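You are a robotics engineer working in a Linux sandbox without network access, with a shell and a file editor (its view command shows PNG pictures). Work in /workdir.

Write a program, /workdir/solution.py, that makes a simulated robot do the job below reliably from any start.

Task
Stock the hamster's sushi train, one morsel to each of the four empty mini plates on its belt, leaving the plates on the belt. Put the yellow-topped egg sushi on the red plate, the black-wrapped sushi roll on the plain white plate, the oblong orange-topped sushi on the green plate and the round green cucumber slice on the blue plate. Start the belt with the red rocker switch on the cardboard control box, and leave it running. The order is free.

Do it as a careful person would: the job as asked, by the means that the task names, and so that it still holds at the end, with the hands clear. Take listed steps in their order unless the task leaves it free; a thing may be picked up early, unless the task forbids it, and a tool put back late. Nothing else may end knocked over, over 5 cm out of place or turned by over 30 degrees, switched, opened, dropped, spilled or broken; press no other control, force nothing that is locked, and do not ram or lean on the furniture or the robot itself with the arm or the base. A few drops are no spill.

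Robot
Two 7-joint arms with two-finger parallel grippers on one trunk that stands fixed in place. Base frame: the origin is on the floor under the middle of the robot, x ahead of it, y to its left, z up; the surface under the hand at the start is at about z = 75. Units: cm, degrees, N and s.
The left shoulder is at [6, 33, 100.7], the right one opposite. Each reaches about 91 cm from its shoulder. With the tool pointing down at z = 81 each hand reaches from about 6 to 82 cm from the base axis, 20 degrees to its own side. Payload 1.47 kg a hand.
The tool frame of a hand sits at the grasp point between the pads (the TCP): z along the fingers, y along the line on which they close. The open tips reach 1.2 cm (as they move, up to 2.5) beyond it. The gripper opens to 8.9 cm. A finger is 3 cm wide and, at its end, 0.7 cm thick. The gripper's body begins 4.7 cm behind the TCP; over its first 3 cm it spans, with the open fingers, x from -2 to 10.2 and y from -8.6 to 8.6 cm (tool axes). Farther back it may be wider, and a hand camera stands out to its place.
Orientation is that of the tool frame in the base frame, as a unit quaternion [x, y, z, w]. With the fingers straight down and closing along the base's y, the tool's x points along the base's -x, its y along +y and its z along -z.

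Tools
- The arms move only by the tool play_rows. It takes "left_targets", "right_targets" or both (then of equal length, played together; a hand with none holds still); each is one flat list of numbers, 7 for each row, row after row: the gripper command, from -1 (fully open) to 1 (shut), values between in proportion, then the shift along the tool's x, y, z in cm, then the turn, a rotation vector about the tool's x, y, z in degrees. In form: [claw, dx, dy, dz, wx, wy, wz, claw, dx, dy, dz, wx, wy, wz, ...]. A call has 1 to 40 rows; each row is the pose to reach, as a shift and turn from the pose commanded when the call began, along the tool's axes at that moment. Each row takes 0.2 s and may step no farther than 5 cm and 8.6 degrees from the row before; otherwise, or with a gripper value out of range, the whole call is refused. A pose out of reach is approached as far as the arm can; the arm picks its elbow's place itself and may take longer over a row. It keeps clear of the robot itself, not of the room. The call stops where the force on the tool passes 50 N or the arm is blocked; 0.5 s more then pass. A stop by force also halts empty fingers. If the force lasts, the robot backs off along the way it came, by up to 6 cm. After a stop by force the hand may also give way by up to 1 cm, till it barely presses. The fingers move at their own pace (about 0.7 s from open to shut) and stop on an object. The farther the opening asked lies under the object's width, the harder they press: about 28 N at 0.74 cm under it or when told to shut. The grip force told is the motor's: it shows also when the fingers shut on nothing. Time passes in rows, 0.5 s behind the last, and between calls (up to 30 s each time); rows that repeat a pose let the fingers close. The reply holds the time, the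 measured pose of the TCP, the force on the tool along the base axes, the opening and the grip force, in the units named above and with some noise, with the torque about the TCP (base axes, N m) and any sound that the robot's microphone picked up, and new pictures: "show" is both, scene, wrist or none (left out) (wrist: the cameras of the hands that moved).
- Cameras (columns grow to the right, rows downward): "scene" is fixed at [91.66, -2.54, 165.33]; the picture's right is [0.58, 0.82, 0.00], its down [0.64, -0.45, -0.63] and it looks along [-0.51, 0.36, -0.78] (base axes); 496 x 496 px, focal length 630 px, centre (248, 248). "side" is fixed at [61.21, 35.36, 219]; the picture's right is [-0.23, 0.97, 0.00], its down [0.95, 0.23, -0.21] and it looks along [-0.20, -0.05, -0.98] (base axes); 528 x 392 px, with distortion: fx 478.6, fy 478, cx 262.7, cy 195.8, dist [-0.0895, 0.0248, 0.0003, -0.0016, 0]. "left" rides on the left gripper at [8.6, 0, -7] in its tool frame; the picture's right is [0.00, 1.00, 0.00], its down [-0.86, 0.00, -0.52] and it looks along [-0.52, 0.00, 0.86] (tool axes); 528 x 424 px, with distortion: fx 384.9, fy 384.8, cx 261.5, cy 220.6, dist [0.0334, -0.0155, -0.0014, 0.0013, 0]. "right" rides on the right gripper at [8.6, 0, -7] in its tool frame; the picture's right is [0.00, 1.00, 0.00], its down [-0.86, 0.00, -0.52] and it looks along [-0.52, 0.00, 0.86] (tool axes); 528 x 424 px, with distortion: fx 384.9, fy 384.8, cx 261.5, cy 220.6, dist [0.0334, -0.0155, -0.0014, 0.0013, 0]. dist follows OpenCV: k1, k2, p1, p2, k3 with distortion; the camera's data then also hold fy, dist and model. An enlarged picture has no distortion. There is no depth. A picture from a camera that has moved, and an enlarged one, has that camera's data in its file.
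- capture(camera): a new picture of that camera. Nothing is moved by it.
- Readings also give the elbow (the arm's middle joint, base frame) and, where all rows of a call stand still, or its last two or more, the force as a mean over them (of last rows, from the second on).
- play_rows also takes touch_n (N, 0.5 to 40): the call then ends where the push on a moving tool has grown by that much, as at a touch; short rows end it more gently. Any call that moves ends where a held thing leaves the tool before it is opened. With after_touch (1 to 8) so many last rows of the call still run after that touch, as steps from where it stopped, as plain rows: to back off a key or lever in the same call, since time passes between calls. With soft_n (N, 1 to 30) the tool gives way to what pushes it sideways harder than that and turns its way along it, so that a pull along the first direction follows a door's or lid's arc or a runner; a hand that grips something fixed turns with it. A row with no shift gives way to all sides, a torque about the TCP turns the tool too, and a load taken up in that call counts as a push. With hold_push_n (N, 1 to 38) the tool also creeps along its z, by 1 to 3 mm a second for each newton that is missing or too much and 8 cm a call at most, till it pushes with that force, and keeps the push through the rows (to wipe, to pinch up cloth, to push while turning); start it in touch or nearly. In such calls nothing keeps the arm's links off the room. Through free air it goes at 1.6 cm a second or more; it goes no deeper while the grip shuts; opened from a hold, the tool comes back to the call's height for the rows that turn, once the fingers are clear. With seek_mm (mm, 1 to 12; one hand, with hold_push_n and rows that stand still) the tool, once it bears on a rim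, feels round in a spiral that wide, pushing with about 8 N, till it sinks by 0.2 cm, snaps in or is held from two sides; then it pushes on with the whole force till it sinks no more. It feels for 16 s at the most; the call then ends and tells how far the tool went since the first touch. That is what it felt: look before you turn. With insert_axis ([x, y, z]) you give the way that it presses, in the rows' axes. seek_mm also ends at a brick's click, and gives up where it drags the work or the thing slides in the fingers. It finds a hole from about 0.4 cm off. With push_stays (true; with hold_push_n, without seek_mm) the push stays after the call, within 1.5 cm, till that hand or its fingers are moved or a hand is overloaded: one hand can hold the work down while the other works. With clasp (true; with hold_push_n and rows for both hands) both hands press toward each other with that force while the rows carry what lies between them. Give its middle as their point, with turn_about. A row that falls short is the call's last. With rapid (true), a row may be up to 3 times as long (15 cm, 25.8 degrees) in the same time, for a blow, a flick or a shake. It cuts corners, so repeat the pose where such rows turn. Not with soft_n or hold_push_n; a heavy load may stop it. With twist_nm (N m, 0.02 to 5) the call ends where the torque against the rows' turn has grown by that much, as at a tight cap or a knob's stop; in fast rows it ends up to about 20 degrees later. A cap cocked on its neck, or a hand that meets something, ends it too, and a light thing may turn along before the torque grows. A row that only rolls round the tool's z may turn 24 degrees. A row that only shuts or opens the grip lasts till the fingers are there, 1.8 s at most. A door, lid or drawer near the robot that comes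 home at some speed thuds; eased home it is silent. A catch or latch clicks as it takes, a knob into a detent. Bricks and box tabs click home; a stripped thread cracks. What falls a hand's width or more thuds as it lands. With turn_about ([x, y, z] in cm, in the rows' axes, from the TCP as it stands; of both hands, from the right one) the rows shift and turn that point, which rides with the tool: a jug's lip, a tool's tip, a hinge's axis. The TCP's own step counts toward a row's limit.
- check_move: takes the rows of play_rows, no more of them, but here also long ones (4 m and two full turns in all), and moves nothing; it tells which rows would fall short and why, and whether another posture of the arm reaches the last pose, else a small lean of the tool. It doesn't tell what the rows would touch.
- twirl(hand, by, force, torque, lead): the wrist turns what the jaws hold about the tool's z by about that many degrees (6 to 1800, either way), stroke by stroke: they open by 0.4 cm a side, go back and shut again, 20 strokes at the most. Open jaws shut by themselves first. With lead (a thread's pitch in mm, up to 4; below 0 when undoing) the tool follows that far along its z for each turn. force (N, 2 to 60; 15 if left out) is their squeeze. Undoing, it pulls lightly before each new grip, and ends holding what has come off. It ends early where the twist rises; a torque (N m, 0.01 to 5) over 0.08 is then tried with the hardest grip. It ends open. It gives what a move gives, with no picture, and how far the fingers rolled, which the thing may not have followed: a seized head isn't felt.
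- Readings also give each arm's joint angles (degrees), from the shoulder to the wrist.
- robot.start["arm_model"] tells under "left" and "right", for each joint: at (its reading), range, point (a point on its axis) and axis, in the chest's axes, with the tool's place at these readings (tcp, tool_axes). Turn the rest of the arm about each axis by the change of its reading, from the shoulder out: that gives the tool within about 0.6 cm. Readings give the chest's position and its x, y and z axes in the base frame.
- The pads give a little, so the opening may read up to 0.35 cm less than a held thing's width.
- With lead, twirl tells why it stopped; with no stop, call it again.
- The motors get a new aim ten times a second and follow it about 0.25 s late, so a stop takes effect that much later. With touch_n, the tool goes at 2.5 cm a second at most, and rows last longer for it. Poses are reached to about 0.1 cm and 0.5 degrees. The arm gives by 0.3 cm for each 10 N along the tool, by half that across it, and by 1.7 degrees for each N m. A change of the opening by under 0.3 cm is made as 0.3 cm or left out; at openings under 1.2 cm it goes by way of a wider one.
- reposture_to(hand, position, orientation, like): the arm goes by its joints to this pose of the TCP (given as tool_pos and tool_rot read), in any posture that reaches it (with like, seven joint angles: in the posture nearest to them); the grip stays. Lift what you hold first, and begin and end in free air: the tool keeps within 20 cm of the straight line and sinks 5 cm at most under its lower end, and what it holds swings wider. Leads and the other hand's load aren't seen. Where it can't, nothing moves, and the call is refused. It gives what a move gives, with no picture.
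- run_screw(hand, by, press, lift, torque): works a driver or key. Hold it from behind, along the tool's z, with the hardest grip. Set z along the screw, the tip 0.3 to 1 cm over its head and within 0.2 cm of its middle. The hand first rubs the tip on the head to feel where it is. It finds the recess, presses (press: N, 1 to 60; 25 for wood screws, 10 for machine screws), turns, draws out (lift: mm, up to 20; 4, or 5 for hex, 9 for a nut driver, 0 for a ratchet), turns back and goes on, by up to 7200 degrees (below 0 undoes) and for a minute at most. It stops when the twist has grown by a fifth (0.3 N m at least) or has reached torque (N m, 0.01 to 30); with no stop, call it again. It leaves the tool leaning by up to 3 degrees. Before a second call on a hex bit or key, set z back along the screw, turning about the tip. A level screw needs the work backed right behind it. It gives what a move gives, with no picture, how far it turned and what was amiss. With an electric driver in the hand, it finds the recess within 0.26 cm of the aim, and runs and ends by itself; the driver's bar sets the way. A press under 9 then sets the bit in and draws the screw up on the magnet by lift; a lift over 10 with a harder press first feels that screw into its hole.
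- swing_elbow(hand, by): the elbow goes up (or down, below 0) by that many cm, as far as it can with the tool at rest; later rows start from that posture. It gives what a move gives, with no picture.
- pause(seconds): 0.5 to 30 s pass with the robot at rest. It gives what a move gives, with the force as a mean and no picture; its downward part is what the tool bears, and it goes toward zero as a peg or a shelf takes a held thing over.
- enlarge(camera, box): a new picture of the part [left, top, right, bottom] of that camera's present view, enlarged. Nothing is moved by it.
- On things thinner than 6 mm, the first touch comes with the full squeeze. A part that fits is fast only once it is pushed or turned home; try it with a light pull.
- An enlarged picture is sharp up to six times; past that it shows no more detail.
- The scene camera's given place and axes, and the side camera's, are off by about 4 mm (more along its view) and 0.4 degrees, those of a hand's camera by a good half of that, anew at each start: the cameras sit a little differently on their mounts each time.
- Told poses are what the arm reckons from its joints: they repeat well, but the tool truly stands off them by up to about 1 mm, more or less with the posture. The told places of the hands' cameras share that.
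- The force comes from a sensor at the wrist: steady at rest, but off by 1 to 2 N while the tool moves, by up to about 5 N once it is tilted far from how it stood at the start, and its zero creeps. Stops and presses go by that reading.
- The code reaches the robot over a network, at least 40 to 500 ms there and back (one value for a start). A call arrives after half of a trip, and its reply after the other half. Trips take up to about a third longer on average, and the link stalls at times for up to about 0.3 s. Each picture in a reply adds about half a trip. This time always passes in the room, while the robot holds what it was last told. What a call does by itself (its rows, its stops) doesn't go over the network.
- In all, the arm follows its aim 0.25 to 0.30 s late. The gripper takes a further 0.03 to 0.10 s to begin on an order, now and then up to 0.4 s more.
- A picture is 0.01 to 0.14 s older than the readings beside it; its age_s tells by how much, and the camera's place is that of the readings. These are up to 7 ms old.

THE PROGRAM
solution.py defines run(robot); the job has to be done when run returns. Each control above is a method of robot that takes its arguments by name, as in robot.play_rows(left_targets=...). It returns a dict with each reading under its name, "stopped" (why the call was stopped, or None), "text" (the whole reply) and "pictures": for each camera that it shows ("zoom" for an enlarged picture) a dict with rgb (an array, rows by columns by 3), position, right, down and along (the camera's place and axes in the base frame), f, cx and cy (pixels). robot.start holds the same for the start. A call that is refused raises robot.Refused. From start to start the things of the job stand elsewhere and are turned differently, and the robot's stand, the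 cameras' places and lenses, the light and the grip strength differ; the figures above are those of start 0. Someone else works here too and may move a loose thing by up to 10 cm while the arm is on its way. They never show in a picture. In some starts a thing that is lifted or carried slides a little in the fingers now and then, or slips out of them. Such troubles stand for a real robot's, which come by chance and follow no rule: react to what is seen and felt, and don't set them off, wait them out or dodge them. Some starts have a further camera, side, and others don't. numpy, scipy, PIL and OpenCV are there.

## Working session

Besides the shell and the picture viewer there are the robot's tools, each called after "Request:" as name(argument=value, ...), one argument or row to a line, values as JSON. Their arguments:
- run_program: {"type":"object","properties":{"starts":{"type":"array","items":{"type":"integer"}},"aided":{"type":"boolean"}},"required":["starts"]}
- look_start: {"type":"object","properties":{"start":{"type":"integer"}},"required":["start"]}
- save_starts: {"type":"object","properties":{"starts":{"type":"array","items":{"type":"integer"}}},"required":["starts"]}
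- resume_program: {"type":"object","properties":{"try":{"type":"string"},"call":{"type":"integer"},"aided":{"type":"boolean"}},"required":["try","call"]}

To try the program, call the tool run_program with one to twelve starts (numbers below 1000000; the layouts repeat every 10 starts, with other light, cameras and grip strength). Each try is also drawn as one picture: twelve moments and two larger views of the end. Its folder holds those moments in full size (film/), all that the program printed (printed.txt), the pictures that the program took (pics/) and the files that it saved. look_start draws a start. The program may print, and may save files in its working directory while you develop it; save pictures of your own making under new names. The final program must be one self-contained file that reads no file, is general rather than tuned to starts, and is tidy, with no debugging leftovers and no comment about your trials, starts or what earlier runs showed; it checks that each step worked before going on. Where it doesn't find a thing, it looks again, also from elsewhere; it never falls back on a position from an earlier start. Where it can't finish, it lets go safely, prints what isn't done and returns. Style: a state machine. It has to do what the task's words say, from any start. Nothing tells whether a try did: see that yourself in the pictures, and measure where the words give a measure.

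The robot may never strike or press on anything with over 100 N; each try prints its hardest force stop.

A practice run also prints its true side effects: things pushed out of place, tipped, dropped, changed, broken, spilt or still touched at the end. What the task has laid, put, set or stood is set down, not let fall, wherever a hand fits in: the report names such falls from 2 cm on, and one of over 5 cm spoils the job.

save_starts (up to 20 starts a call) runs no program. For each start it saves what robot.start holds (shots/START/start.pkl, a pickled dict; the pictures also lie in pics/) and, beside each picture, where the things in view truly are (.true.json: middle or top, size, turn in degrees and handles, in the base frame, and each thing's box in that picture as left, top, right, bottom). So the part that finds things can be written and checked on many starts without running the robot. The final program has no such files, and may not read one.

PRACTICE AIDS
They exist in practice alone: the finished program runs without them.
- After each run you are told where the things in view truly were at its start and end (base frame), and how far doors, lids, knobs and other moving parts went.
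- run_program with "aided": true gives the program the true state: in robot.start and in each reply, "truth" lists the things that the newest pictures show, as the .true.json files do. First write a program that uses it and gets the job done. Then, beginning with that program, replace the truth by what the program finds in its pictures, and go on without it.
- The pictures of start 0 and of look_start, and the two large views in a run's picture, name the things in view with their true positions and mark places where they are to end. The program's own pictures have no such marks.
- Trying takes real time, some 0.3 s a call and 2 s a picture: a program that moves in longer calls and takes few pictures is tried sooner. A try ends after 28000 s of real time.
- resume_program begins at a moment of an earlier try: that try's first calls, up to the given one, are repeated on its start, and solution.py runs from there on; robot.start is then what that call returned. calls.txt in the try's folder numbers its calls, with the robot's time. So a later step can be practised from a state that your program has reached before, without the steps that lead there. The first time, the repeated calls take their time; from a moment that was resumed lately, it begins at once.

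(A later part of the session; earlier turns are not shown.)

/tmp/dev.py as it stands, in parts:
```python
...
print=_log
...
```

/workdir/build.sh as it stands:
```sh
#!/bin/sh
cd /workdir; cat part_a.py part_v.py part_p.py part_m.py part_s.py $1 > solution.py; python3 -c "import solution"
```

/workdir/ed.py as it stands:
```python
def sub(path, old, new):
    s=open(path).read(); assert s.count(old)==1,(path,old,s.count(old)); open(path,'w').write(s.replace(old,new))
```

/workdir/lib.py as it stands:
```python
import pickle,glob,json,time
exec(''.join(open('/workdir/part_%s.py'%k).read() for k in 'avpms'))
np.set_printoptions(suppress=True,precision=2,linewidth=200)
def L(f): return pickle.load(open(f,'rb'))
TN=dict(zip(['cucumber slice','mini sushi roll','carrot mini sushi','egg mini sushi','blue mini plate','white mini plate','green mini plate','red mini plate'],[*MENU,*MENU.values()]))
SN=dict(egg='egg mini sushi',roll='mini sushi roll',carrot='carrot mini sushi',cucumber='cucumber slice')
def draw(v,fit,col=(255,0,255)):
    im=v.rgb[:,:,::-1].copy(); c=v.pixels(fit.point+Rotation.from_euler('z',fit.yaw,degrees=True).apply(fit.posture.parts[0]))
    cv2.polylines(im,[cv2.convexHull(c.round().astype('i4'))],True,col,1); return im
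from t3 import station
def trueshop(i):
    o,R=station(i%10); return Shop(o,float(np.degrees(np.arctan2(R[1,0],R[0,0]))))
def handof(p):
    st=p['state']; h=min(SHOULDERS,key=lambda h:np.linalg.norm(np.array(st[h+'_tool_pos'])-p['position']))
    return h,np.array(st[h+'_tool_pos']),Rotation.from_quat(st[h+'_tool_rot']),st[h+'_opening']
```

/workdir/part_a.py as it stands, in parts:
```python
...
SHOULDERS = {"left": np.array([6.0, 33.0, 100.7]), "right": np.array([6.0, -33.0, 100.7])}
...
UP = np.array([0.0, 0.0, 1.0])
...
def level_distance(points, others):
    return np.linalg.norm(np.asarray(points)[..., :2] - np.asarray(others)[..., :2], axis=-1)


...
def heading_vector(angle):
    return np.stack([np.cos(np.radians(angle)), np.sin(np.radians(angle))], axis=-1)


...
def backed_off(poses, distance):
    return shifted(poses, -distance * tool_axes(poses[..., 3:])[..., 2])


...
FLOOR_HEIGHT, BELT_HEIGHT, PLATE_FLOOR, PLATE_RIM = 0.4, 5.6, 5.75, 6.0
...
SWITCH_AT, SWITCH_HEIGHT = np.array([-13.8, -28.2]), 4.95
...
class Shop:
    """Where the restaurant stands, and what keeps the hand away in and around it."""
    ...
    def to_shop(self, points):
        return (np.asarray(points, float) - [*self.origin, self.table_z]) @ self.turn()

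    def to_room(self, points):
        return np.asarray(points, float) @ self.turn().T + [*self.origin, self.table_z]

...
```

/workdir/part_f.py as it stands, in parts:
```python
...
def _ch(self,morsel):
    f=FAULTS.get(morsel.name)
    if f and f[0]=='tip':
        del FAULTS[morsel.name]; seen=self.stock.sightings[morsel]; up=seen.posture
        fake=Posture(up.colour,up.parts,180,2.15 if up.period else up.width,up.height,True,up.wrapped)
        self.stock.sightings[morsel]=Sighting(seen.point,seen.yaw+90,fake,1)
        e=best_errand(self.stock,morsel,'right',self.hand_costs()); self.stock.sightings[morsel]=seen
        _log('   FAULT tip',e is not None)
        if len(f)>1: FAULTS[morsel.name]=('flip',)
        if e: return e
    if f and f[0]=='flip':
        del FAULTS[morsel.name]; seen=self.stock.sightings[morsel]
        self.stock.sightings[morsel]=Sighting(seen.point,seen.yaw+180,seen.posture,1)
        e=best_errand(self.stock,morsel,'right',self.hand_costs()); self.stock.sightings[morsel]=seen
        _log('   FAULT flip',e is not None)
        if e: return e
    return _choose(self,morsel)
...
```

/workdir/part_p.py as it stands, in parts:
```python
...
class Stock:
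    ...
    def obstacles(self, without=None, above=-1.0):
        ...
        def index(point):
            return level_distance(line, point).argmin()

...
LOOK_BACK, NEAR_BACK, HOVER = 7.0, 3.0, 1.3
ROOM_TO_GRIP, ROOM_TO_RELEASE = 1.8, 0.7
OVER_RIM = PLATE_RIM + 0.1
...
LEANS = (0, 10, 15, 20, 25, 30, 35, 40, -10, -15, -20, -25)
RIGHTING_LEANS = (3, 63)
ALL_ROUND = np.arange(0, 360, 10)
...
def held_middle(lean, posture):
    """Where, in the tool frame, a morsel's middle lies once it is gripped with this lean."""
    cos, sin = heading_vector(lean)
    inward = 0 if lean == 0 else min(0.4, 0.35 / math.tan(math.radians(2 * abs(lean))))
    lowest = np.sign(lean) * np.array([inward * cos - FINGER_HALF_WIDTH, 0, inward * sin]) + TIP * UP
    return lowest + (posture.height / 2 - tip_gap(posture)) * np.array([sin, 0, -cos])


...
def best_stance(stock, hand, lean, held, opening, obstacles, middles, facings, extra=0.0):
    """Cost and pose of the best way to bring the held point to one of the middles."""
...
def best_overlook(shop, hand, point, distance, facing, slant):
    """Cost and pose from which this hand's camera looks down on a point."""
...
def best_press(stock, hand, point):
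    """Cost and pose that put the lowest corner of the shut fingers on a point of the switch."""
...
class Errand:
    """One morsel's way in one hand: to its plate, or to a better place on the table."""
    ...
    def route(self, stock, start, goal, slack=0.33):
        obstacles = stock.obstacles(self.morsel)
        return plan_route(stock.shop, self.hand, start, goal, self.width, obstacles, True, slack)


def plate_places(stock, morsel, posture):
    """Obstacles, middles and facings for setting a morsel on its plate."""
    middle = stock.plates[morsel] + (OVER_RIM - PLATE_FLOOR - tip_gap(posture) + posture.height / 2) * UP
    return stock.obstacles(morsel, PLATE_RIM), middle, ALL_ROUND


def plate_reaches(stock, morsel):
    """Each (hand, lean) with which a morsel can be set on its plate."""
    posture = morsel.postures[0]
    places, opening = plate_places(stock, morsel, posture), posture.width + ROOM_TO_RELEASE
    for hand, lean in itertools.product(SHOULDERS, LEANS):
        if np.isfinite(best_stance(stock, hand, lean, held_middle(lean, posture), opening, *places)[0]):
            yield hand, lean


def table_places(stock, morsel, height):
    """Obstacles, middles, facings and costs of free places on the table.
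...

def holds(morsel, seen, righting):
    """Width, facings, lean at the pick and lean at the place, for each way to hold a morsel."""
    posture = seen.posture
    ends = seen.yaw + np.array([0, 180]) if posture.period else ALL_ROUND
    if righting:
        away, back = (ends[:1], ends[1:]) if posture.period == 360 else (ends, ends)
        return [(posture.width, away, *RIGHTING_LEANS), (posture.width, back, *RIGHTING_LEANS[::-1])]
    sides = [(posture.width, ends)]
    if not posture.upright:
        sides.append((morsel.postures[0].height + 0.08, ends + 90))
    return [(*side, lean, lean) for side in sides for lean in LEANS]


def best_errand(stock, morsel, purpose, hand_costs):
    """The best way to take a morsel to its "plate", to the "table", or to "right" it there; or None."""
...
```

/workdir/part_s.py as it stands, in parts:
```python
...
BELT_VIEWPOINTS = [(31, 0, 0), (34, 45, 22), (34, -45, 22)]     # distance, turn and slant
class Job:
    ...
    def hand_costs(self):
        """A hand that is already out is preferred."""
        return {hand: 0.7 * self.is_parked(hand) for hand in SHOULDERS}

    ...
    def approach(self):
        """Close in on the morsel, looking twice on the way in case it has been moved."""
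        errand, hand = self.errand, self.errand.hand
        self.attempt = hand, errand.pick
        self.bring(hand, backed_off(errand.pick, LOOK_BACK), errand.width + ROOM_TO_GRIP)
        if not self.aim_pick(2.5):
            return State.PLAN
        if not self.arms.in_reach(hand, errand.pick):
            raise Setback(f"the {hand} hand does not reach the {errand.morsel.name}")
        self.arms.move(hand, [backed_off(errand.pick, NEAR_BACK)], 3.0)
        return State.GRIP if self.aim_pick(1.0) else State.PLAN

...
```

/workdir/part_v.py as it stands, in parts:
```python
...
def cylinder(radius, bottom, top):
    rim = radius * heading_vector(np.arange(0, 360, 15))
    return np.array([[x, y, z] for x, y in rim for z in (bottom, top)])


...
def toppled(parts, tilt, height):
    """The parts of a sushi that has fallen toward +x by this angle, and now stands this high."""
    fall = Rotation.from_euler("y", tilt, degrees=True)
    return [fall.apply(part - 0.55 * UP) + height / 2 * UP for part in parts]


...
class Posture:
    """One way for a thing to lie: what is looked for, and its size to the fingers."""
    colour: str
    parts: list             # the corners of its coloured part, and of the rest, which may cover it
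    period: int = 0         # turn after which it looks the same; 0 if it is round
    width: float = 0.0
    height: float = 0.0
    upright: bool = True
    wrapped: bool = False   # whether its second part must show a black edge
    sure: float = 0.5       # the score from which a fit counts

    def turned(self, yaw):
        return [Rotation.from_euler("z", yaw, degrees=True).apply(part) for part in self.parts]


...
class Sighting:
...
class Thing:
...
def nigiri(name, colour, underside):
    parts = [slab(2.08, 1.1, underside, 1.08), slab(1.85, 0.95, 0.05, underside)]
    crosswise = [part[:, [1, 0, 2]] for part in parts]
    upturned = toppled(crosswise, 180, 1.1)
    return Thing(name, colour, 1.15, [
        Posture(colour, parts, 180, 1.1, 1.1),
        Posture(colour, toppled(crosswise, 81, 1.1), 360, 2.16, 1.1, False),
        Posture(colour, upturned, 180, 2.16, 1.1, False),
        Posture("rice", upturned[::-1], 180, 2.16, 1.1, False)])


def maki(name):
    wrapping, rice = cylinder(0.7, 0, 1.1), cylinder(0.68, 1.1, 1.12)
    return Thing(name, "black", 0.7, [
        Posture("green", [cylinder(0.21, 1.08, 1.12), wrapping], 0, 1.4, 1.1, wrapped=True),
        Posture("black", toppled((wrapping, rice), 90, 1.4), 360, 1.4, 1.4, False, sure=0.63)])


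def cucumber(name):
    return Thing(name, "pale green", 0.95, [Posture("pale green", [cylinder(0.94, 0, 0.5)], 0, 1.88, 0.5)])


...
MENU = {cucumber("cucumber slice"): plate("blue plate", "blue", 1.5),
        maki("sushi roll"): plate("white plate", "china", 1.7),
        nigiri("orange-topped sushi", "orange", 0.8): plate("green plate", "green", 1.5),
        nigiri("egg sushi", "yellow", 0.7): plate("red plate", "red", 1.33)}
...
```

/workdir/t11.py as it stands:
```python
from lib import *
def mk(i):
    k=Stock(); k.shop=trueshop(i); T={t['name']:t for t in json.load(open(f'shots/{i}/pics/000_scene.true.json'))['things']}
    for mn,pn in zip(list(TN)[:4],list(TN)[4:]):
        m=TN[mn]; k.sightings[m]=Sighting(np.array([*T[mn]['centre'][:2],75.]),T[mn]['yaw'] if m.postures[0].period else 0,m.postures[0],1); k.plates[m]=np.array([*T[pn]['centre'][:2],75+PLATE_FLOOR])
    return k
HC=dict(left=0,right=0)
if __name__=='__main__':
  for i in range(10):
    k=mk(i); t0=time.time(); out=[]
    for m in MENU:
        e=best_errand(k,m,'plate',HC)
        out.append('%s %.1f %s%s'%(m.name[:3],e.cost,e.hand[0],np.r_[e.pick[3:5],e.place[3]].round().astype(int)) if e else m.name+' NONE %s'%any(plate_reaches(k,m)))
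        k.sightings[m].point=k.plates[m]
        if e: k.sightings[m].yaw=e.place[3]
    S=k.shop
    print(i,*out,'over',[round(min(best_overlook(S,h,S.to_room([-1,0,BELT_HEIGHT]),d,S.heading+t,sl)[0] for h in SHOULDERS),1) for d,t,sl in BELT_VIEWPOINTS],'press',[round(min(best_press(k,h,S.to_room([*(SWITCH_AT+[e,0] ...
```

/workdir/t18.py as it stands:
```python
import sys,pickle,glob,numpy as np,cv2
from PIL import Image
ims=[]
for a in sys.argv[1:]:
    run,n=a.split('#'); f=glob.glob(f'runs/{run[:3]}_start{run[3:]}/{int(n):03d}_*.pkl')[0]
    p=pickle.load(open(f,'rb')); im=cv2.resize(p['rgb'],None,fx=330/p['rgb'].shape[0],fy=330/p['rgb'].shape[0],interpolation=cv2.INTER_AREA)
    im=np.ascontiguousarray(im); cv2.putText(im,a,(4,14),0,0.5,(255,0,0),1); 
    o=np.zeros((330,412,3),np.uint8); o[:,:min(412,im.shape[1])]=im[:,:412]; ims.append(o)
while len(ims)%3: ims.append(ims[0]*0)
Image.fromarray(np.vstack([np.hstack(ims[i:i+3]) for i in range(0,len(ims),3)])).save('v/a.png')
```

```bash
cd /workdir && for s in 40 41 42 43 44 45 46 47 48 49; do echo "$s $(grep -c -i setback runs/029_start$s/log.txt) $(grep -A2 'belt switch' runs/029_start$s/log.txt | sed 's/  */ /g' | cut -c1-75 | tr '\n' '|') $(tail -1 runs/029_start$s/log.txt | cut -c1-20)"; done; grep -h "None near" runs/029*/log.txt | cut -c1-90; cat digest.py | head -30
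```

```text
40 0  #45 left belt switch 0.67 [56.15 21.67 79.87] yaw 5 d [-0.41 -0.47]| feel 2.0 True above goal 0.83 [-0.4, -0.2, 0.6]| feel 16 True above goal 2.40 [-1.6, 0.3, 3.5]| All four plates are 
41 0  #44 left belt switch 0.84 [80.92 40.87 79.95] yaw 48 d [-0.14 -0.25]| feel 2.0 True above goal 0.77 [0.8, 1.2, -0.6]| feel 16 True above goal 2.34 [0.1, 1.4, 0.0]| All four plates are 
42 0  #38 left belt switch 0.75 [66.03 11.71 79.95] yaw 5 d [-0.29 0.01]| feel 2.0 True above goal 0.85 [-0.7, 0.3, 0.6]| feel 16 True above goal 2.44 [0.2, 0.5, 2.6]| All four plates are 
43 0  #43 right belt switch 0.67 [ 66.23 -28.21 79.95] yaw 5 d [-0.1 -0.04]| feel 2.0 True above goal 0.81 [0.6, -0.9, 0.1]| feel 16 True above goal 2.27 [1.9, -1.0, -0.3]| All four plates are 
44 0  #38 left belt switch 0.77 [56.11 21.77 79.95] yaw 2 d [-0.15 -0.11]| feel 2.0 True above goal 0.77 [-1.2, 2.0, 2.7]| feel 16 True above goal 2.33 [-1.6, 2.9, 6.0]| All four plates are 
45 0  #38 left belt switch 0.78 [71.05 16.57 79.95] yaw 2 d [-0.07 -0.22]| feel 2.0 True above goal 0.74 [-0.4, 0.0, 0.8]| feel 16 True above goal 2.30 [-0.4, 0.2, 2.4]| All four plates are 
46 0  #43 right belt switch 0.74 [ 61.17 -23.14 79.95] yaw 2 d [-0.18 0.1 ]| feel 2.0 True above goal 0.81 [-0.2, -0.5, 1.1]| feel 16 True above goal 2.39 [0.8, 0.3, 3.2]| All four plates are 
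47 0  #40 left belt switch 0.76 [61.12 6.65 79.95] yaw 2 d [-0.29 -0.06]| feel 2.0 True above goal 0.76 [-0.4, 0.2, 1.4]| feel 16 True above goal 2.32 [-0.7, 0.9, 3.7]| All four plates are 
48 0  #46 left belt switch 0.76 [73.71 41.06 79.95] yaw 50 d [-0.17 -0.08]| feel 2.0 True above goal 0.74 [-0.4, -0.5, 0.5]| feel 16 True above goal 2.31 [-1.0, -0.4, 1.1]| All four plates are 
49 0  #45 left belt switch 0.76 [61.08 6.69 79.95] yaw 2 d [-0.22 -0.12]| feel 2.0 True above goal 0.76 [-1.3, -0.4, 1.7]| feel 16 True above goal 2.35 [-1.3, -0.7, 4.1]| All four plates are 
       #10 scene sushi roll None near [26.82 10.22 75.81]
       #14 left cucumber slice None near [26.73  8.26 75.81]
       #19 left cucumber slice None near [26.95  5.31 74.92]
       #25 left sushi roll None near [32.62 47.06 74.92]
       #31 left orange-topped sushi None near [46.46 59.84 74.92]
       #37 left egg sushi None near [39.63 49.99 74.92]
       #40 left cucumber slice None near [70.37 37.21 80.67]
       #10 scene sushi roll None near [72.    1.55 75.  ]
       #11 scene sushi roll None near [56.65 17.03 75.  ]
       #17 left cucumber slice None near [69.26 18.84 75.  ]
       #22 left sushi roll None near [35.46 41.48 75.  ]
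       #26 left orange-topped sushi None near [47.07 42.25 75.  ]
       #31 left orange-topped sushi None near [46.1  34.25 75.  ]
       #36 left egg sushi None near [67.87 37.96 75.  ]
       #39 left cucumber slice None near [78.99 60.85 80.75]
       #15 left cucumber slice None near [53.72  8.13 75.  ]
       #20 left sushi roll None near [37.9  34.94 75.  ]
       #25 left orange-topped sushi None near [35.55 26.14 75.  ]
       #30 left egg sushi None near [51.8  14.49 75.  ]
       #33 left cucumber slice None near [78.8  27.23 80.75]
       #10 scene sushi roll None near [ 36.82 -16.01  75.  ]
       #16 right cucumber slice None near [ 35.06 -15.25  75.  ]
       #21 right sushi roll None near [48.23 13.6  75.  ]
       #26 left orange-topped sushi None near [36.05 15.92 75.  ]
       #30 left egg sushi None near [36.33 -7.82 75.  ]
       #35 left egg sushi None near [35.32 -0.61 75.  ]
       #38 left cucumber slice None near [ 78.83 -12.75  80.75]
       #15 left cucumber slice None near [46.42 44.72 75.  ]
       #20 left sushi roll None near [25.2  41.61 75.  ]
       #25 left orange-topped sushi None near [43.74 26.84 75.  ]
       #30 left egg sushi None near [24.12 46.94 75.  ]
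       #31 left red plate None near [75.19 47.3  80.75]
       #32 left egg sushi None near [75.19 47.3  80.75]
       #33 left cucumber slice None near [68.88 37.25 80.75]
       #15 left cucumber slice None near [54.   35.71 75.  ]
       #20 left sushi roll None near [41.75 29.8  75.  ]
       #25 left orange-topped sushi None near [48.02 39.32 75.  ]
       #30 left egg sushi None near [43.96 21.46 75.  ]
       #33 left cucumber slice None near [83.72 32.12 80.75]
       #14 right cucumber slice None near [ 51.86 -37.46  75.  ]
       #16 right cucumber slice None near [ 35.82 -17.37  75.  ]
       #20 right cucumber slice None near [ 51.83 -37.42  75.  ]
       #25 right sushi roll None near [ 35.4  -16.74  75.  ]
       #30 left orange-topped sushi None near [46.99 -2.54 75.  ]
       #35 left egg sushi None near [36.32 -2.66 75.  ]
       #38 left cucumber slice None near [73.86 -7.73 80.75]
       #15 left cucumber slice None near [44.34 23.89 75.  ]
       #17 left cucumber slice None near [73.88 22.28 80.75]
       #18 left cucumber slice None near [73.88 22.28 80.75]
       #22 left sushi roll None near [38.95 14.95 75.  ]
       #27 left orange-topped sushi None near [44.58 51.48 75.  ]
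       #32 left egg sushi None near [43.92 -2.89 75.  ]
       #35 left cucumber slice None near [73.88 22.28 80.75]
       #10 scene sushi roll None near [52.22 14.06 75.  ]
       #16 left cucumber slice None near [48.99 23.22 75.  ]
       #21 left sushi roll None near [50.92 44.43 75.  ]
       #26 left orange-topped sushi None near [30.91 38.79 75.  ]
       #27 left green plate None near [57.91 69.36 80.75]
       #28 left orange-topped sushi None near [57.91 69.36 80.75]
       #29 left cucumber slice None near [71.84 60.84 80.75]
       #33 left egg sushi None near [51.   49.38 75.  ]
       #38 left egg sushi None near [42.61 52.45 75.  ]
       #41 left cucumber slice None near [71.84 60.84 80.75]
       #10 scene sushi roll None near [27.2 12.4 75. ]
       #11 scene sushi roll None near [66.59 40.22 75.4 ]
       #15 side sushi roll None near [70.58 50.82 75.4 ]
       #20 left cucumber slice None near [47.46 -8.3  75.  ]
       #25 left sushi roll None near [33.99 40.55 75.  ]
       #31 left orange-topped sushi None near [45.4  56.81 75.  ]
       #37 left egg sushi None near [44.89 40.91 75.  ]
       #40 left cucumber slice None near [73.89 22.35 80.75]
import sys,re,glob
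# short digest of dev logs: only what is out of the ordinary
for d in sorted(sum([glob.glob('runs/'+a+'*') for a in sys.argv[1:]],[])):
    print('==',d); L=open(d+'/log.txt').read().splitlines(); g=[]; sc=[]
    for i,l in enumerate(L):
        nxt=L[i+1] if i+1<len(L) else ''
        if 'grip 1' in l or 'grip 2' in l: g.append('/'.join(l.split()[1:])); continue
        m=re.match(r'\s+#(\d+) (\w+) (.+?) ([\d.]+) \[',l)
        if m and float(m[4])<0.68: print(l[:110])
        elif 'None near' in l and 'grip ->' not in nxt: print(l[:100])
        elif 'FAULT' in l or 'TRUTH' in l or 'TIPPED' in l or 'Setback' in l or 'Not done' in l or 'recover' in l or 'plate False' in l or 'approach -> PLAN' in l: print(l[:170])
        elif 'feel 2.0 True' in l and 'set_down' in nxt: print(l)
        elif 'carry ->' in l: g.append('('+l.split()[5]+')')
    print('  grips',*g)
```

```bash
cd /workdir && cat > t32.py <<'EOF'
from t11 import *
from multiprocessing import Pool
base=[mk(i) for i in range(10)]
print([(k.shop.origin.round().tolist(),round(k.shop.heading)) for k in base])
loc=np.array([k.shop.to_shop(s.point) for k in base for s in k.sightings.values()]); print(loc.min(0),loc.max(0))
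def one(a):
    h,d,lat=a; rng=np.random.default_rng(int(1000+h+d*7+lat)); c,s=heading_vector(h)
    S=Shop(np.array([d*c-lat*s,d*s+lat*c]),h)
    over=[min(best_overlook(S,hd,S.to_room([-1,0,BELT_HEIGHT]),dd,S.heading+t,sl)[0] for hd in SHOULDERS) for dd,t,sl in BELT_VIEWPOINTS]
    k=mk(0); k.shop=S
    press=min(best_press(k,hd,S.to_room([*(SWITCH_AT+[1.2,0]),SWITCH_HEIGHT]))[0] for hd in SHOULDERS)
    res=Counter()
    for it in range(3):
        b=base[rng.integers(10)]; k=mk(0); k.shop=S
        for m in MENU:
            k.plates[m]=S.to_room(b.shop.to_shop(b.plates[m]))
            k.sightings[m]=Sighting(S.to_room(b.shop.to_shop(b.sightings[m].point)),rng.uniform(0,180) if m.postures[0].period else 0,m.postures[0],1)
        for m in MENU:
            r='ok' if best_errand(k,m,'plate',HC) else 'far' if not any(plate_reaches(k,m)) else 'relay' if best_errand(k,m,'table',HC) else 'NOPICK'
            res[r]+=1; k.sightings[m].point=k.plates[m]
    return a,''.join('o' if np.isfinite(x) else 'X' for x in over),'%.0f'%press,dict(res)
jobs=[(h,d,lat) for h in (-45,0,45) for d in (70,85,100) for lat in (-30,-10,10,30,55)]
for r in Pool(2).map(one,jobs):
    if r[1]!='ooo' or r[2]=='inf' or set(r[3])-{'ok','relay'}: print(*r)
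EOF
python3 t32.py
```

```text
[([70.0, 50.0], 0), ([71.0, 71.0], 45), ([80.0, 40.0], 0), ([80.0, 0.0], 0), ([70.0, 50.0], 0), ([85.0, 45.0], 0), ([75.0, 5.0], 0), ([75.0, 35.0], 0), ([64.0, 71.0], 45), ([75.0, 35.0], 0)]
[-46. -45.   0.] [-23.1  21.9   0. ]
(-45, 70, -30) ooo 3 {'ok': 9, 'NOPICK': 3}
(-45, 70, -10) ooo 3 {'ok': 8, 'NOPICK': 4}
(-45, 70, 10) ooo 3 {'ok': 10, 'NOPICK': 2}
(-45, 85, -30) ooo 3 {'ok': 11, 'NOPICK': 1}
(-45, 85, -10) ooo 3 {'ok': 9, 'NOPICK': 2, 'relay': 1}
(-45, 85, 30) ooo 3 {'ok': 10, 'NOPICK': 1, 'far': 1}
(-45, 85, 55) ooo 5 {'ok': 4, 'far': 7, 'relay': 1}
(-45, 100, 30) ooo 3 {'ok': 8, 'NOPICK': 1, 'relay': 2, 'far': 1}
(-45, 100, 55) Xoo 3 {'far': 12}
(0, 70, 55) ooo 3 {'ok': 11, 'NOPICK': 1}
(0, 85, -30) ooo 3 {'ok': 11, 'far': 1}
(0, 85, -10) ooo 3 {'ok': 11, 'far': 1}
(0, 100, -30) ooo inf {'far': 12}
(0, 100, -10) ooo 4 {'far': 12}
(0, 100, 10) ooo 3 {'far': 12}
(0, 100, 30) ooo inf {'far': 12}
(0, 100, 55) ooo 4 {'far': 12}
(45, 70, -30) ooo inf {'relay': 2, 'ok': 10}
(45, 70, 10) ooo 3 {'ok': 7, 'NOPICK': 4, 'relay': 1}
(45, 70, 30) ooo 3 {'ok': 6, 'NOPICK': 6}
(45, 85, -30) ooo inf {'far': 1, 'ok': 9, 'relay': 2}
(45, 85, 10) ooo 3 {'ok': 11, 'NOPICK': 1}
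(45, 85, 30) ooo 3 {'ok': 11, 'NOPICK': 1}
(45, 100, -30) ooo inf {'far': 6, 'ok': 5, 'NOPICK': 1}
(45, 100, -10) ooo inf {'ok': 10, 'NOPICK': 2}
(45, 100, 10) ooo 3 {'ok': 11, 'far': 1}
(45, 100, 30) ooo 3 {'ok': 10, 'NOPICK': 1, 'far': 1}
```

```bash
cd /workdir && cat > t33.py <<'EOF'
from t11 import *
from multiprocessing import Pool
base=[mk(i) for i in range(10)]
P=np.array([s.point for k in base for s in k.sightings.values()])
print('known: nearest shoulder dist',np.sort(np.minimum(level_distance(P,SHOULDERS['left']),level_distance(P,SHOULDERS['right'])))[[0,1,2,3,-2,-1]],'base dist',np.sort(level_distance(P,[0,0]))[[0,1,-1]])
def one(a):
    i,u,v=a; k=mk(i); S=k.shop; m=list(MENU)[3]; out=''
    for mm in list(MENU)[:3]: k.sightings[mm].point=k.plates[mm]
    n=0;w=0
    for yaw in (0,45,90,135):
        k.sightings[m]=Sighting(S.to_room([u,v,0]),yaw+S.heading,m.postures[0],1)
        if not best_errand(k,m,'plate',HC):
            if best_errand(k,m,'table',HC): w+=1
            else: n+=1
    return str(n) if n else 'r' if w else '.'
vs=range(-54,33,6)
for i in (0,1,3,8):
    R=Pool(2).map(one,[(i,u,v) for u in (-46,-40,-34,-28,-23) for v in vs])
    print('layout',i,' rows u=-46..-23, cols v=-54..30:',*[''.join(R[j*len(vs):(j+1)*len(vs)]) for j in range(5)])
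EOF
python3 t33.py
```

```text
known: nearest shoulder dist [20.9 22.7 25.5 28.9 62.  64.8] base dist [27.1 36.4 77.7]
layout 0  rows u=-46..-23, cols v=-54..30: ............... ............... ............... .....r......... 333333r.......1
layout 1  rows u=-46..-23, cols v=-54..30: 1.............. 1.............. 21............. 321............ 4433332........
layout 3  rows u=-46..-23, cols v=-54..30: ............... ............... ............... ............... 333333........r
layout 8  rows u=-46..-23, cols v=-54..30: ............... ............... 1.............. 21............. 4333331........
```

```bash
cd /workdir && python3 - <<'EOF'
from t11 import *
base=[mk(i) for i in range(10)]
loc=np.array([k.shop.to_shop(s.point) for k in base for s in k.sightings.values()])
print(loc[np.argsort(-loc[:,0])][:9,:2].round(1).tolist())
print('right side',loc[loc[:,1]<-20][:,:2].round(1).tolist())
# moved morsels seen in logs
import re
out=[]
for f in sorted(glob.glob('runs/0[12]*/log.txt')):
    t=open(f).read(); i=int(f.split('start')[1].split('/')[0])%10; S=base[i].shop; last={}
    if 'FAULT' in t: continue
    for m in re.finditer(r'plan -> APPROACH (.+?) (left|right) pick \[\s*(\S+)\s+(\S+)\s+(\S+)',t):
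        p=np.array([float(m[3]),float(m[4]),75])
        if m[1] in last and 3<level_distance(p,last[m[1]])<12: out.append(S.to_shop(p)[:2].round().tolist())
        last[m[1]]=p
print('moved to',out)
EOF
```

```text
[[-23.1, -42.5], [-23.6, 9.9], [-23.7, -5.3], [-24.1, -6.0], [-25.1, -21.1], [-26.3, -31.9], [-26.3, -23.2], [-27.6, -43.2], [-27.7, -9.7]]
right side [[-43.4, -45.0], [-37.6, -35.6], [-25.1, -21.1], [-26.3, -31.9], [-28.2, -25.6], [-26.3, -23.2], [-41.3, -23.4], [-23.1, -42.5], [-39.6, -21.9], [-31.1, -37.8], [-44.0, -23.2], [-27.6, -43.2]]
moved to [[-26.0, 8.0], [-26.0, 0.0], [-26.0, 8.0], [-26.0, 0.0], [-26.0, 8.0], [-26.0, 0.0], [-26.0, 8.0], [-41.0, -19.0], [-42.0, -3.0], [-30.0, -18.0], [-41.0, -26.0], [-30.0, 0.0], [-46.0, -22.0], [-43.0, -23.0], [-46.0, -22.0], [-43.0, -23.0], [-46.0, -22.0], [-43.0, -23.0], [-46.0, -22.0], [-41.0, -12.0], [-43.0, -16.0], [-42.0, -14.0], [-26.0, -8.0], [-26.0, -16.0], [-36.0, -30.0], [-26.0, -16.0], [-43.0, -45.0], [-43.0, -9.0], [-45.0, -1.0], [-28.0, 1.0]]
```

```bash
cd /workdir && cp part_[avpms].py old/ && mkdir -p old/c4 && cp part_[avpms].py old/c4/ && python3 - <<'EOF'
from ed import sub
sub('part_v.py','''    width: float = 0.0
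    height: float = 0.0
    upright: bool = True
''','''    widths: tuple = ()      # between the fingers: the better way first, then the way across that
    height: float = 0.0
    upright: bool = True
''')
sub('part_v.py','''        Posture(colour, parts, 180, 1.1, 1.1),
        Posture(colour, toppled(crosswise, 81, 1.1), 360, 2.16, 1.1, False),
        Posture(colour, upturned, 180, 2.16, 1.1, False),
        Posture("rice", upturned[::-1], 180, 2.16, 1.1, False)])
''','''        Posture(colour, parts, 180, (1.1, 2.16), 1.1),
        Posture(colour, toppled(crosswise, 81, 1.1), 360, (2.16, 1.18), 1.1, False),
        Posture(colour, upturned, 180, (2.16, 1.18), 1.1, False),
        Posture("rice", upturned[::-1], 180, (2.16, 1.18), 1.1, False)])
''')
sub('part_v.py','wrapping], 0, 1.4, 1.1, wrapped=True)','wrapping], 0, (1.4,), 1.1, wrapped=True)')
sub('part_v.py','90, 1.4), 360, 1.4, 1.4, False','90, 1.4), 360, (1.4, 1.18), 1.4, False')
sub('part_v.py','''    return Thing(name, "pale green", 0.95, [Posture("pale green", [cylinder(0.94, 0, 0.5)], 0, 1.88, 0.5)])
''','''    flat = Posture("pale green", [cylinder(0.94, 0, 0.5)], 0, (1.88,), 0.5)
    return Thing(name, flat.colour, 0.95, [flat])
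''')
sub('part_p.py','posture.width + ROOM_TO_RELEASE\n','posture.widths[0] + ROOM_TO_RELEASE\n')
s=open('part_p.py').read()
a=s.index('def holds(')
s=s[:a]+'''def holds(seen, righting):
    """Width, facings, lean at the pick, lean at the place and cost of each way to hold a morsel."""
    posture = seen.posture
    ends = seen.yaw + np.array([0, 180]) if posture.period else ALL_ROUND
    if righting:
        away, back = (ends[:1], ends[1:]) if posture.period == 360 else (ends, ends)
        return [(posture.widths[0], away, *RIGHTING_LEANS, 0.0),
                (posture.widths[0], back, *RIGHTING_LEANS[::-1], 4.0)]
    return [(width, ends + 90 * across, lean, lean, abs(lean) / 15 + 12 * across)
            for across, width in enumerate(posture.widths) for lean in LEANS]


def best_errand(stock, morsel, purpose, hand_costs):
    """The best way to take a morsel to its "plate", to the "table", or to "right" it there; or None."""
    seen = stock.sightings[morsel]
    posture, to_plate = seen.posture, purpose == "plate"
    if to_plate:
        places = plate_places(stock, morsel, posture)
    else:
        places = table_places(stock, morsel, 0.9 if purpose == "right" else posture.height / 2)
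    around = stock.obstacles(morsel, seen.point[2] - stock.shop.table_z + 0.3)
    middle = seen.point + posture.height / 2 * UP
    for room in ROOMS_TO_GRIP:
        errands = []
        for hand, hold in itertools.product(SHOULDERS, holds(seen, purpose == "right")):
            width, facings, lean, place_lean, cost = hold
            held = held_middle(lean, posture)
            pick_cost, pick = best_stance(stock, hand, lean, held, width + room, around, middle, facings)
            if not np.isfinite(pick_cost):
                continue
            place_cost, place = best_stance(stock, hand, place_lean, held, width + ROOM_TO_RELEASE, *places)
            if np.isfinite(place_cost):
                cost += pick_cost + place_cost + hand_costs[hand]
                errands.append(Errand(morsel, posture, width, room, hand, pick, place, held, to_plate, cost))
        for errand in sorted(errands, key=lambda errand: errand.cost)[:6]:
            ends = backed_off(errand.pick, NEAR_BACK), backed_off(errand.place, LOOK_BACK)
            if errand.route(stock, *ends, slack=0.18):
                return errand
    return None
'''
open('part_p.py','w').write(s)
sub('part_p.py','ROOM_TO_GRIP, ROOM_TO_RELEASE = 1.8, 0.7','ROOMS_TO_GRIP, ROOM_TO_RELEASE = (1.8, 0.8), 0.7')
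sub('part_p.py','''    width: float
    hand: str
''','''    width: float
    room: float             # how much wider than that the fingers are as they close in
    hand: str
''')
sub('part_s.py','errand.width + ROOM_TO_GRIP)','errand.width + errand.room)')
sub('part_f.py','180,2.15 if up.period else up.width,','180,(2.15 if up.period else up.widths[0],),')
EOF
grep -n "\.width\b" part_[avpms].py | grep -v "errand\.\|self\.width"; ./build.sh; python3 t11.py | cut -c1-125 > /tmp/after2.txt; cut -c1-125 /tmp/after.txt | diff - /tmp/after2.txt; python3 t33.py
```

```text
known: nearest shoulder dist [20.9 22.7 25.5 28.9 62.  64.8] base dist [27.1 36.4 77.7]
layout 0  rows u=-46..-23, cols v=-54..30: ............... ............... ............... ............... .....2.........
layout 1  rows u=-46..-23, cols v=-54..30: ............... ............... ............... 2.............. 4421222........
layout 3  rows u=-46..-23, cols v=-54..30: ............... ............... ............... ............... rrrrr2........r
layout 8  rows u=-46..-23, cols v=-54..30: ............... ............... ............... ............... 42.112.........
```

```bash
cd /workdir
cat > part_i.py <<'EOF'

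# ---- force the fallback grips (practice only)
ROOMS_TO_GRIP=(0.8,)
_holds=holds
def holds(seen,righting): return [(*h[:4],h[4]-30*(h[0]>2)) for h in _holds(seen,righting)]
EOF
cat part_d.py part_i.py > part_di.py; ./build.sh part_di.py
```

```text
(no output)
```

Request:
run_program(
  starts=[13,19],
  aided=true,
)

```text
start 13: the program ran to its end; ended at 235 s after 177 calls; force stops 0; side effects: none; picture: runs/030_start13/film.png
truly, at the start (base frame, cm): egg mini sushi middle [36.5, -7.8, 75.5], turned -140.0 degrees; red mini plate middle [75.0, -4.4, 80.8], turned 8.0 degrees; mini sushi roll middle [48.2, 13.6, 75.5], turned -73.0 degrees; white mini plate middle [74.8, -1.5, 80.8], turned -90.0 degrees; carrot mini sushi middle [36.0, 15.8, 75.5], turned -128.0 degrees; green mini plate middle [75.0, 3.0, 80.8], turned -90.0 degrees; cucumber slice middle [35.1, -15.3, 75.2], turned -147.0 degrees; blue mini plate middle [78.8, -12.8, 80.8], turned -90.0 degrees; belt switch middle [66.2, -28.2, 79.8], turned to -11.0 degrees (shut -11.0, open 11.0); speed dial middle [66.2, -33.7, 80.2], turned to 0.0 degrees (shut -120.0, open 120.0); direction lever middle [65.4, -39.0, 81.4], turned to -24.0 degrees (shut -24.0, open 24.0); lantern switch middle [66.2, -43.0, 79.8], turned to -11.0 degrees (shut -11.0, open 11.0); lap reset button middle [71.4, -41.6, 81.4], slid to -0.0 (shut 0.0, open 0.2); cardboard mini crate middle [70.4, -2.0, 76.3], turned -54.0 degrees; mini gourd ornament middle [79.5, -6.0, 81.9], turned -90.0 degrees; dusting brush middle [83.0, -34.8, 83.1], turned -91.0 degrees
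truly, at the end (base frame, cm): egg mini sushi middle [82.2, -12.3, 81.4], turned 106.0 degrees; red mini plate middle [82.2, -12.4, 80.8], turned 124.0 degrees; mini sushi roll middle [79.2, -13.1, 81.3], turned 10.0 degrees; white mini plate middle [79.2, -13.1, 80.8], turned -8.0 degrees; carrot mini sushi middle [75.7, -10.5, 81.4], turned 122.0 degrees; green mini plate middle [75.7, -10.6, 80.8], turned -58.0 degrees; cucumber slice middle [85.2, -3.6, 81.1], turned 69.0 degrees; blue mini plate middle [85.1, -3.5, 80.8], turned 15.0 degrees; belt switch middle [66.2, -28.2, 79.8], turned to 11.0 degrees (shut -11.0, open 11.0)
truly, parts that move: belt switch turns from -11 (shut) to 11 (open) degrees: -11 at the start, -11 to 11 on the way, 11 at the end; speed dial turns from -120 (shut) to 120 (open) degrees: 0 at the start, 0 to 0 on the way, 0 at the end; direction lever turns from -24 (shut) to 24 (open) degrees: -24 at the start, -24 to -24 on the way, -24 at the end; lantern switch turns from -11 (shut) to 11 (open) degrees: -11 at the start, -11 to -11 on the way, -11 at the end; lap reset button slides from 0 (shut) to 2 (open) mm: -0 at the start, -0 to -0 on the way, -0 at the end

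start 19: the program ran to its end; ended at 321 s after 231 calls; force stops 0; side effects: none; picture: runs/030_start19/film.png
truly, at the start (base frame, cm): egg mini sushi middle [44.9, 40.8, 75.5], turned -93.0 degrees; red mini plate middle [70.0, 29.8, 80.8], turned 38.0 degrees; mini sushi roll middle [33.9, 40.5, 75.5], turned 175.0 degrees; white mini plate middle [69.8, 33.5, 80.8], turned -90.0 degrees; carrot mini sushi middle [45.3, 56.9, 75.5], turned 147.0 degrees; green mini plate middle [70.0, 38.0, 80.8], turned -90.0 degrees; cucumber slice middle [47.4, -8.2, 75.2], turned -125.0 degrees; blue mini plate middle [73.8, 22.2, 80.8], turned -90.0 degrees; belt switch middle [61.2, 6.8, 79.8], turned to -11.0 degrees (shut -11.0, open 11.0); direction lever middle [60.4, -4.0, 81.4], turned to -24.0 degrees (shut -24.0, open 24.0); speed dial middle [61.2, 1.3, 80.2], turned to 0.0 degrees (shut -120.0, open 120.0); lantern switch middle [61.2, -8.0, 79.8], turned to -11.0 degrees (shut -11.0, open 11.0); lap reset button middle [66.4, -6.6, 81.4], slid to -0.0 (shut 0.0, open 0.2); water dish middle [60.0, -17.0, 76.5], turned -90.0 degrees; dusting brush middle [78.0, 0.2, 83.1], turned -91.0 degrees; brush pot middle [78.0, 2.0, 79.3], turned -90.0 degrees
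truly, at the end (base frame, cm): egg mini sushi middle [76.1, 22.3, 81.4], turned 46.0 degrees; red mini plate middle [76.2, 22.2, 80.8], turned 141.0 degrees; mini sushi roll middle [72.6, 22.6, 81.3], turned -118.0 degrees; white mini plate middle [72.6, 22.5, 80.8], turned -27.0 degrees; carrot mini sushi middle [70.1, 26.0, 81.3], turned 139.0 degrees; green mini plate middle [70.1, 26.0, 80.8], turned -77.0 degrees; cucumber slice middle [80.0, 29.8, 81.1], turned 80.0 degrees; blue mini plate middle [80.1, 29.8, 80.8], turned 15.0 degrees; belt switch middle [61.2, 6.8, 79.8], turned to 11.0 degrees (shut -11.0, open 11.0)
truly, parts that move: belt switch turns from -11 (shut) to 11 (open) degrees: -11 at the start, -11 to 11 on the way, 11 at the end; direction lever turns from -24 (shut) to 24 (open) degrees: -24 at the start, -24 to -24 on the way, -24 at the end; speed dial turns from -120 (shut) to 120 (open) degrees: 0 at the start, 0 to 0 on the way, 0 at the end; lantern switch turns from -11 (shut) to 11 (open) degrees: -11 at the start, -11 to -11 on the way, -11 at the end; lap reset button slides from 0 (shut) to 2 (open) mm: -0 at the start, -0 to -0 on the way, -0 at the end
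```

```bash
cd /workdir && python3 digest.py 030 | cut -c1-260
```

```text
== runs/030_start13
       #24 right orange-topped sushi None near [35.92 15.79 75.  ]
  117 approach -> PLAN 
       #37 right cucumber slice None near [ 78.76 -12.74  80.75]
  grips 1.83/1.89/0.10 1.82/1.82/1.80 (1.5) 1.35/1.34/0.40 1.34/1.41/0.55 (0.7) 2.11/2.08/0.50 (0.1) 1.05/1.12/0.65 (0.9)
== runs/030_start19
       #4 left blue plate 0.67 [73.84 22.01 80.75] yaw 0 d [-0.37  0.01]
       #5 left white plate 0.59 [69.81 33.55 80.75] yaw 0 d [ 0.06 -0.08]
       #6 left green plate 0.63 [69.97 38.06 80.75] yaw 0 d [0.24 0.07]
       #7 left red plate 0.55 [70.02 29.74 80.75] yaw 0 d [0.25 0.22]
       #9 scene sushi roll None near [55.42 68.66 75.4 ]
       #10 scene sushi roll None near [55.43 65.46 75.4 ]
       #16 left sushi roll None near [29.24  6.17 75.  ]
       #25 left sushi roll None near [34.06 40.58 75.  ]
   96 approach -> PLAN 
       #32 left white plate 0.62 [70.01 33.56 80.75] yaw 0 d [0.2  0.02]
Setback in grip: the morsel slipped from the left hand
       #37 left orange-topped sushi 0.51 TIPPED [43.76 54.92 75.  ] yaw 225 d [0.68 0.9 ]
  173 recover -> PLAN 
  173 plan -> APPROACH orange-topped sushi left pick [44. 55. 78. 45.  0.  0.] place [49. 35. 78.  0.  0.  0.] plate False cost -25.6
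  180 approach -> PLAN 
       #42 left green plate 0.61 [70.17 38.01 80.75] yaw 0 d [ 0.2  -0.05]
       #47 left red plate 0.62 [70.23 29.82 80.75] yaw 0 d [0.21 0.08]
       #49 left cucumber slice None near [73.89 22.36 80.75]
       #50 left sushi roll 0.66 [69.95 33.53 80.75] yaw 0 d [-0.06 -0.03]
  grips 1.83/1.87/1.40 (1.6) 1.35/1.36/0.55 (0.4) 2.11/2.11/0.45 2.10/2.11/0.40 2.11/2.16/0.00 2.10/2.09/0.45 2.09/2.11/0.45 2.08/2.11/0.15 2.07/2.09/0.55 (0.9) 2.11/2.16/0.05 2.10/2.09/0.45 2.09/2.11/0.40 2.08/2.11/0.20 2.07/2.11/0.00 2.06/2.05/0.75 (0.5)
```

```bash
cd /workdir && grep -n -B12 -A16 "Setback in grip" runs/030_start19/log.txt | cut -c1-150; python3 t18.py 03019#35 03019#37 03019#38
```

```text
47-  132 carry -> SET_DOWN 1.36 0.4 [-4. 37.  5. 76. -3. 68. 21.]
48-       feel 2.0 False above goal -0.05 [-0.2, 0.2, 0.1]
49-  139 set_down -> CHECK_PLACE 
50-       #33 left sushi roll 0.75 [70.05 33.58 80.75] yaw 0 d [0.03 0.02]
51-  139 check_place -> PLAN 
52-  139 plan -> APPROACH orange-topped sushi left pick [45. 56. 78. 58.  0.  0.] place [70. 38. 84. 30.  0.  0.] plate True cost -13.4
53-       #34 left orange-topped sushi 0.89 [45.49 57.05 75.  ] yaw 142 d [0.58 0.75]
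54-       #35 left orange-topped sushi 0.88 [45.46 56.98 75.  ] yaw 140 d [-0.02 -0.07]
55-  154 approach -> GRIP 
56-       feel 2.5 True above goal 0.95 [-0.3, 0.0, 0.1]
57-       grip 2.11 2.11 0.45
58-       grip 2.10 2.11 0.40
59:Setback in grip: the morsel slipped from the left hand
60-       feel 10 False above goal 0.00 [-0.3, 0.2, -0.3]
61-       #37 left orange-topped sushi 0.51 TIPPED [43.76 54.92 75.  ] yaw 225 d [0.68 0.9 ]
62-  173 recover -> PLAN 
63-  173 plan -> APPROACH orange-topped sushi left pick [44. 55. 78. 45.  0.  0.] place [49. 35. 78.  0.  0.  0.] plate False cost -25.6
64-       #38 left orange-topped sushi 0.91 [45.46 57.1  75.  ] yaw 130 d [1.71 2.18]
65-  180 approach -> PLAN 
66-  180 plan -> APPROACH orange-topped sushi left pick [45. 57. 78. 40.  0.  0.] place [70. 38. 84. 30.  0.  0.] plate True cost -9.6
67-       #39 left orange-topped sushi 0.91 [45.45 57.04 75.  ] yaw 130 d [-0.01 -0.06]
68-       #40 left orange-topped sushi 0.91 [45.43 57.03 75.  ] yaw 128 d [-0.02 -0.01]
69-  183 approach -> GRIP 
70-       feel 2.5 True above goal 0.95 [-0.4, 0.1, 0.4]
71-       grip 2.11 2.16 0.00
72-       grip 2.10 2.09 0.45
73-       grip 2.09 2.11 0.45
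74-       grip 2.08 2.11 0.15
75-       grip 2.07 2.09 0.55
```

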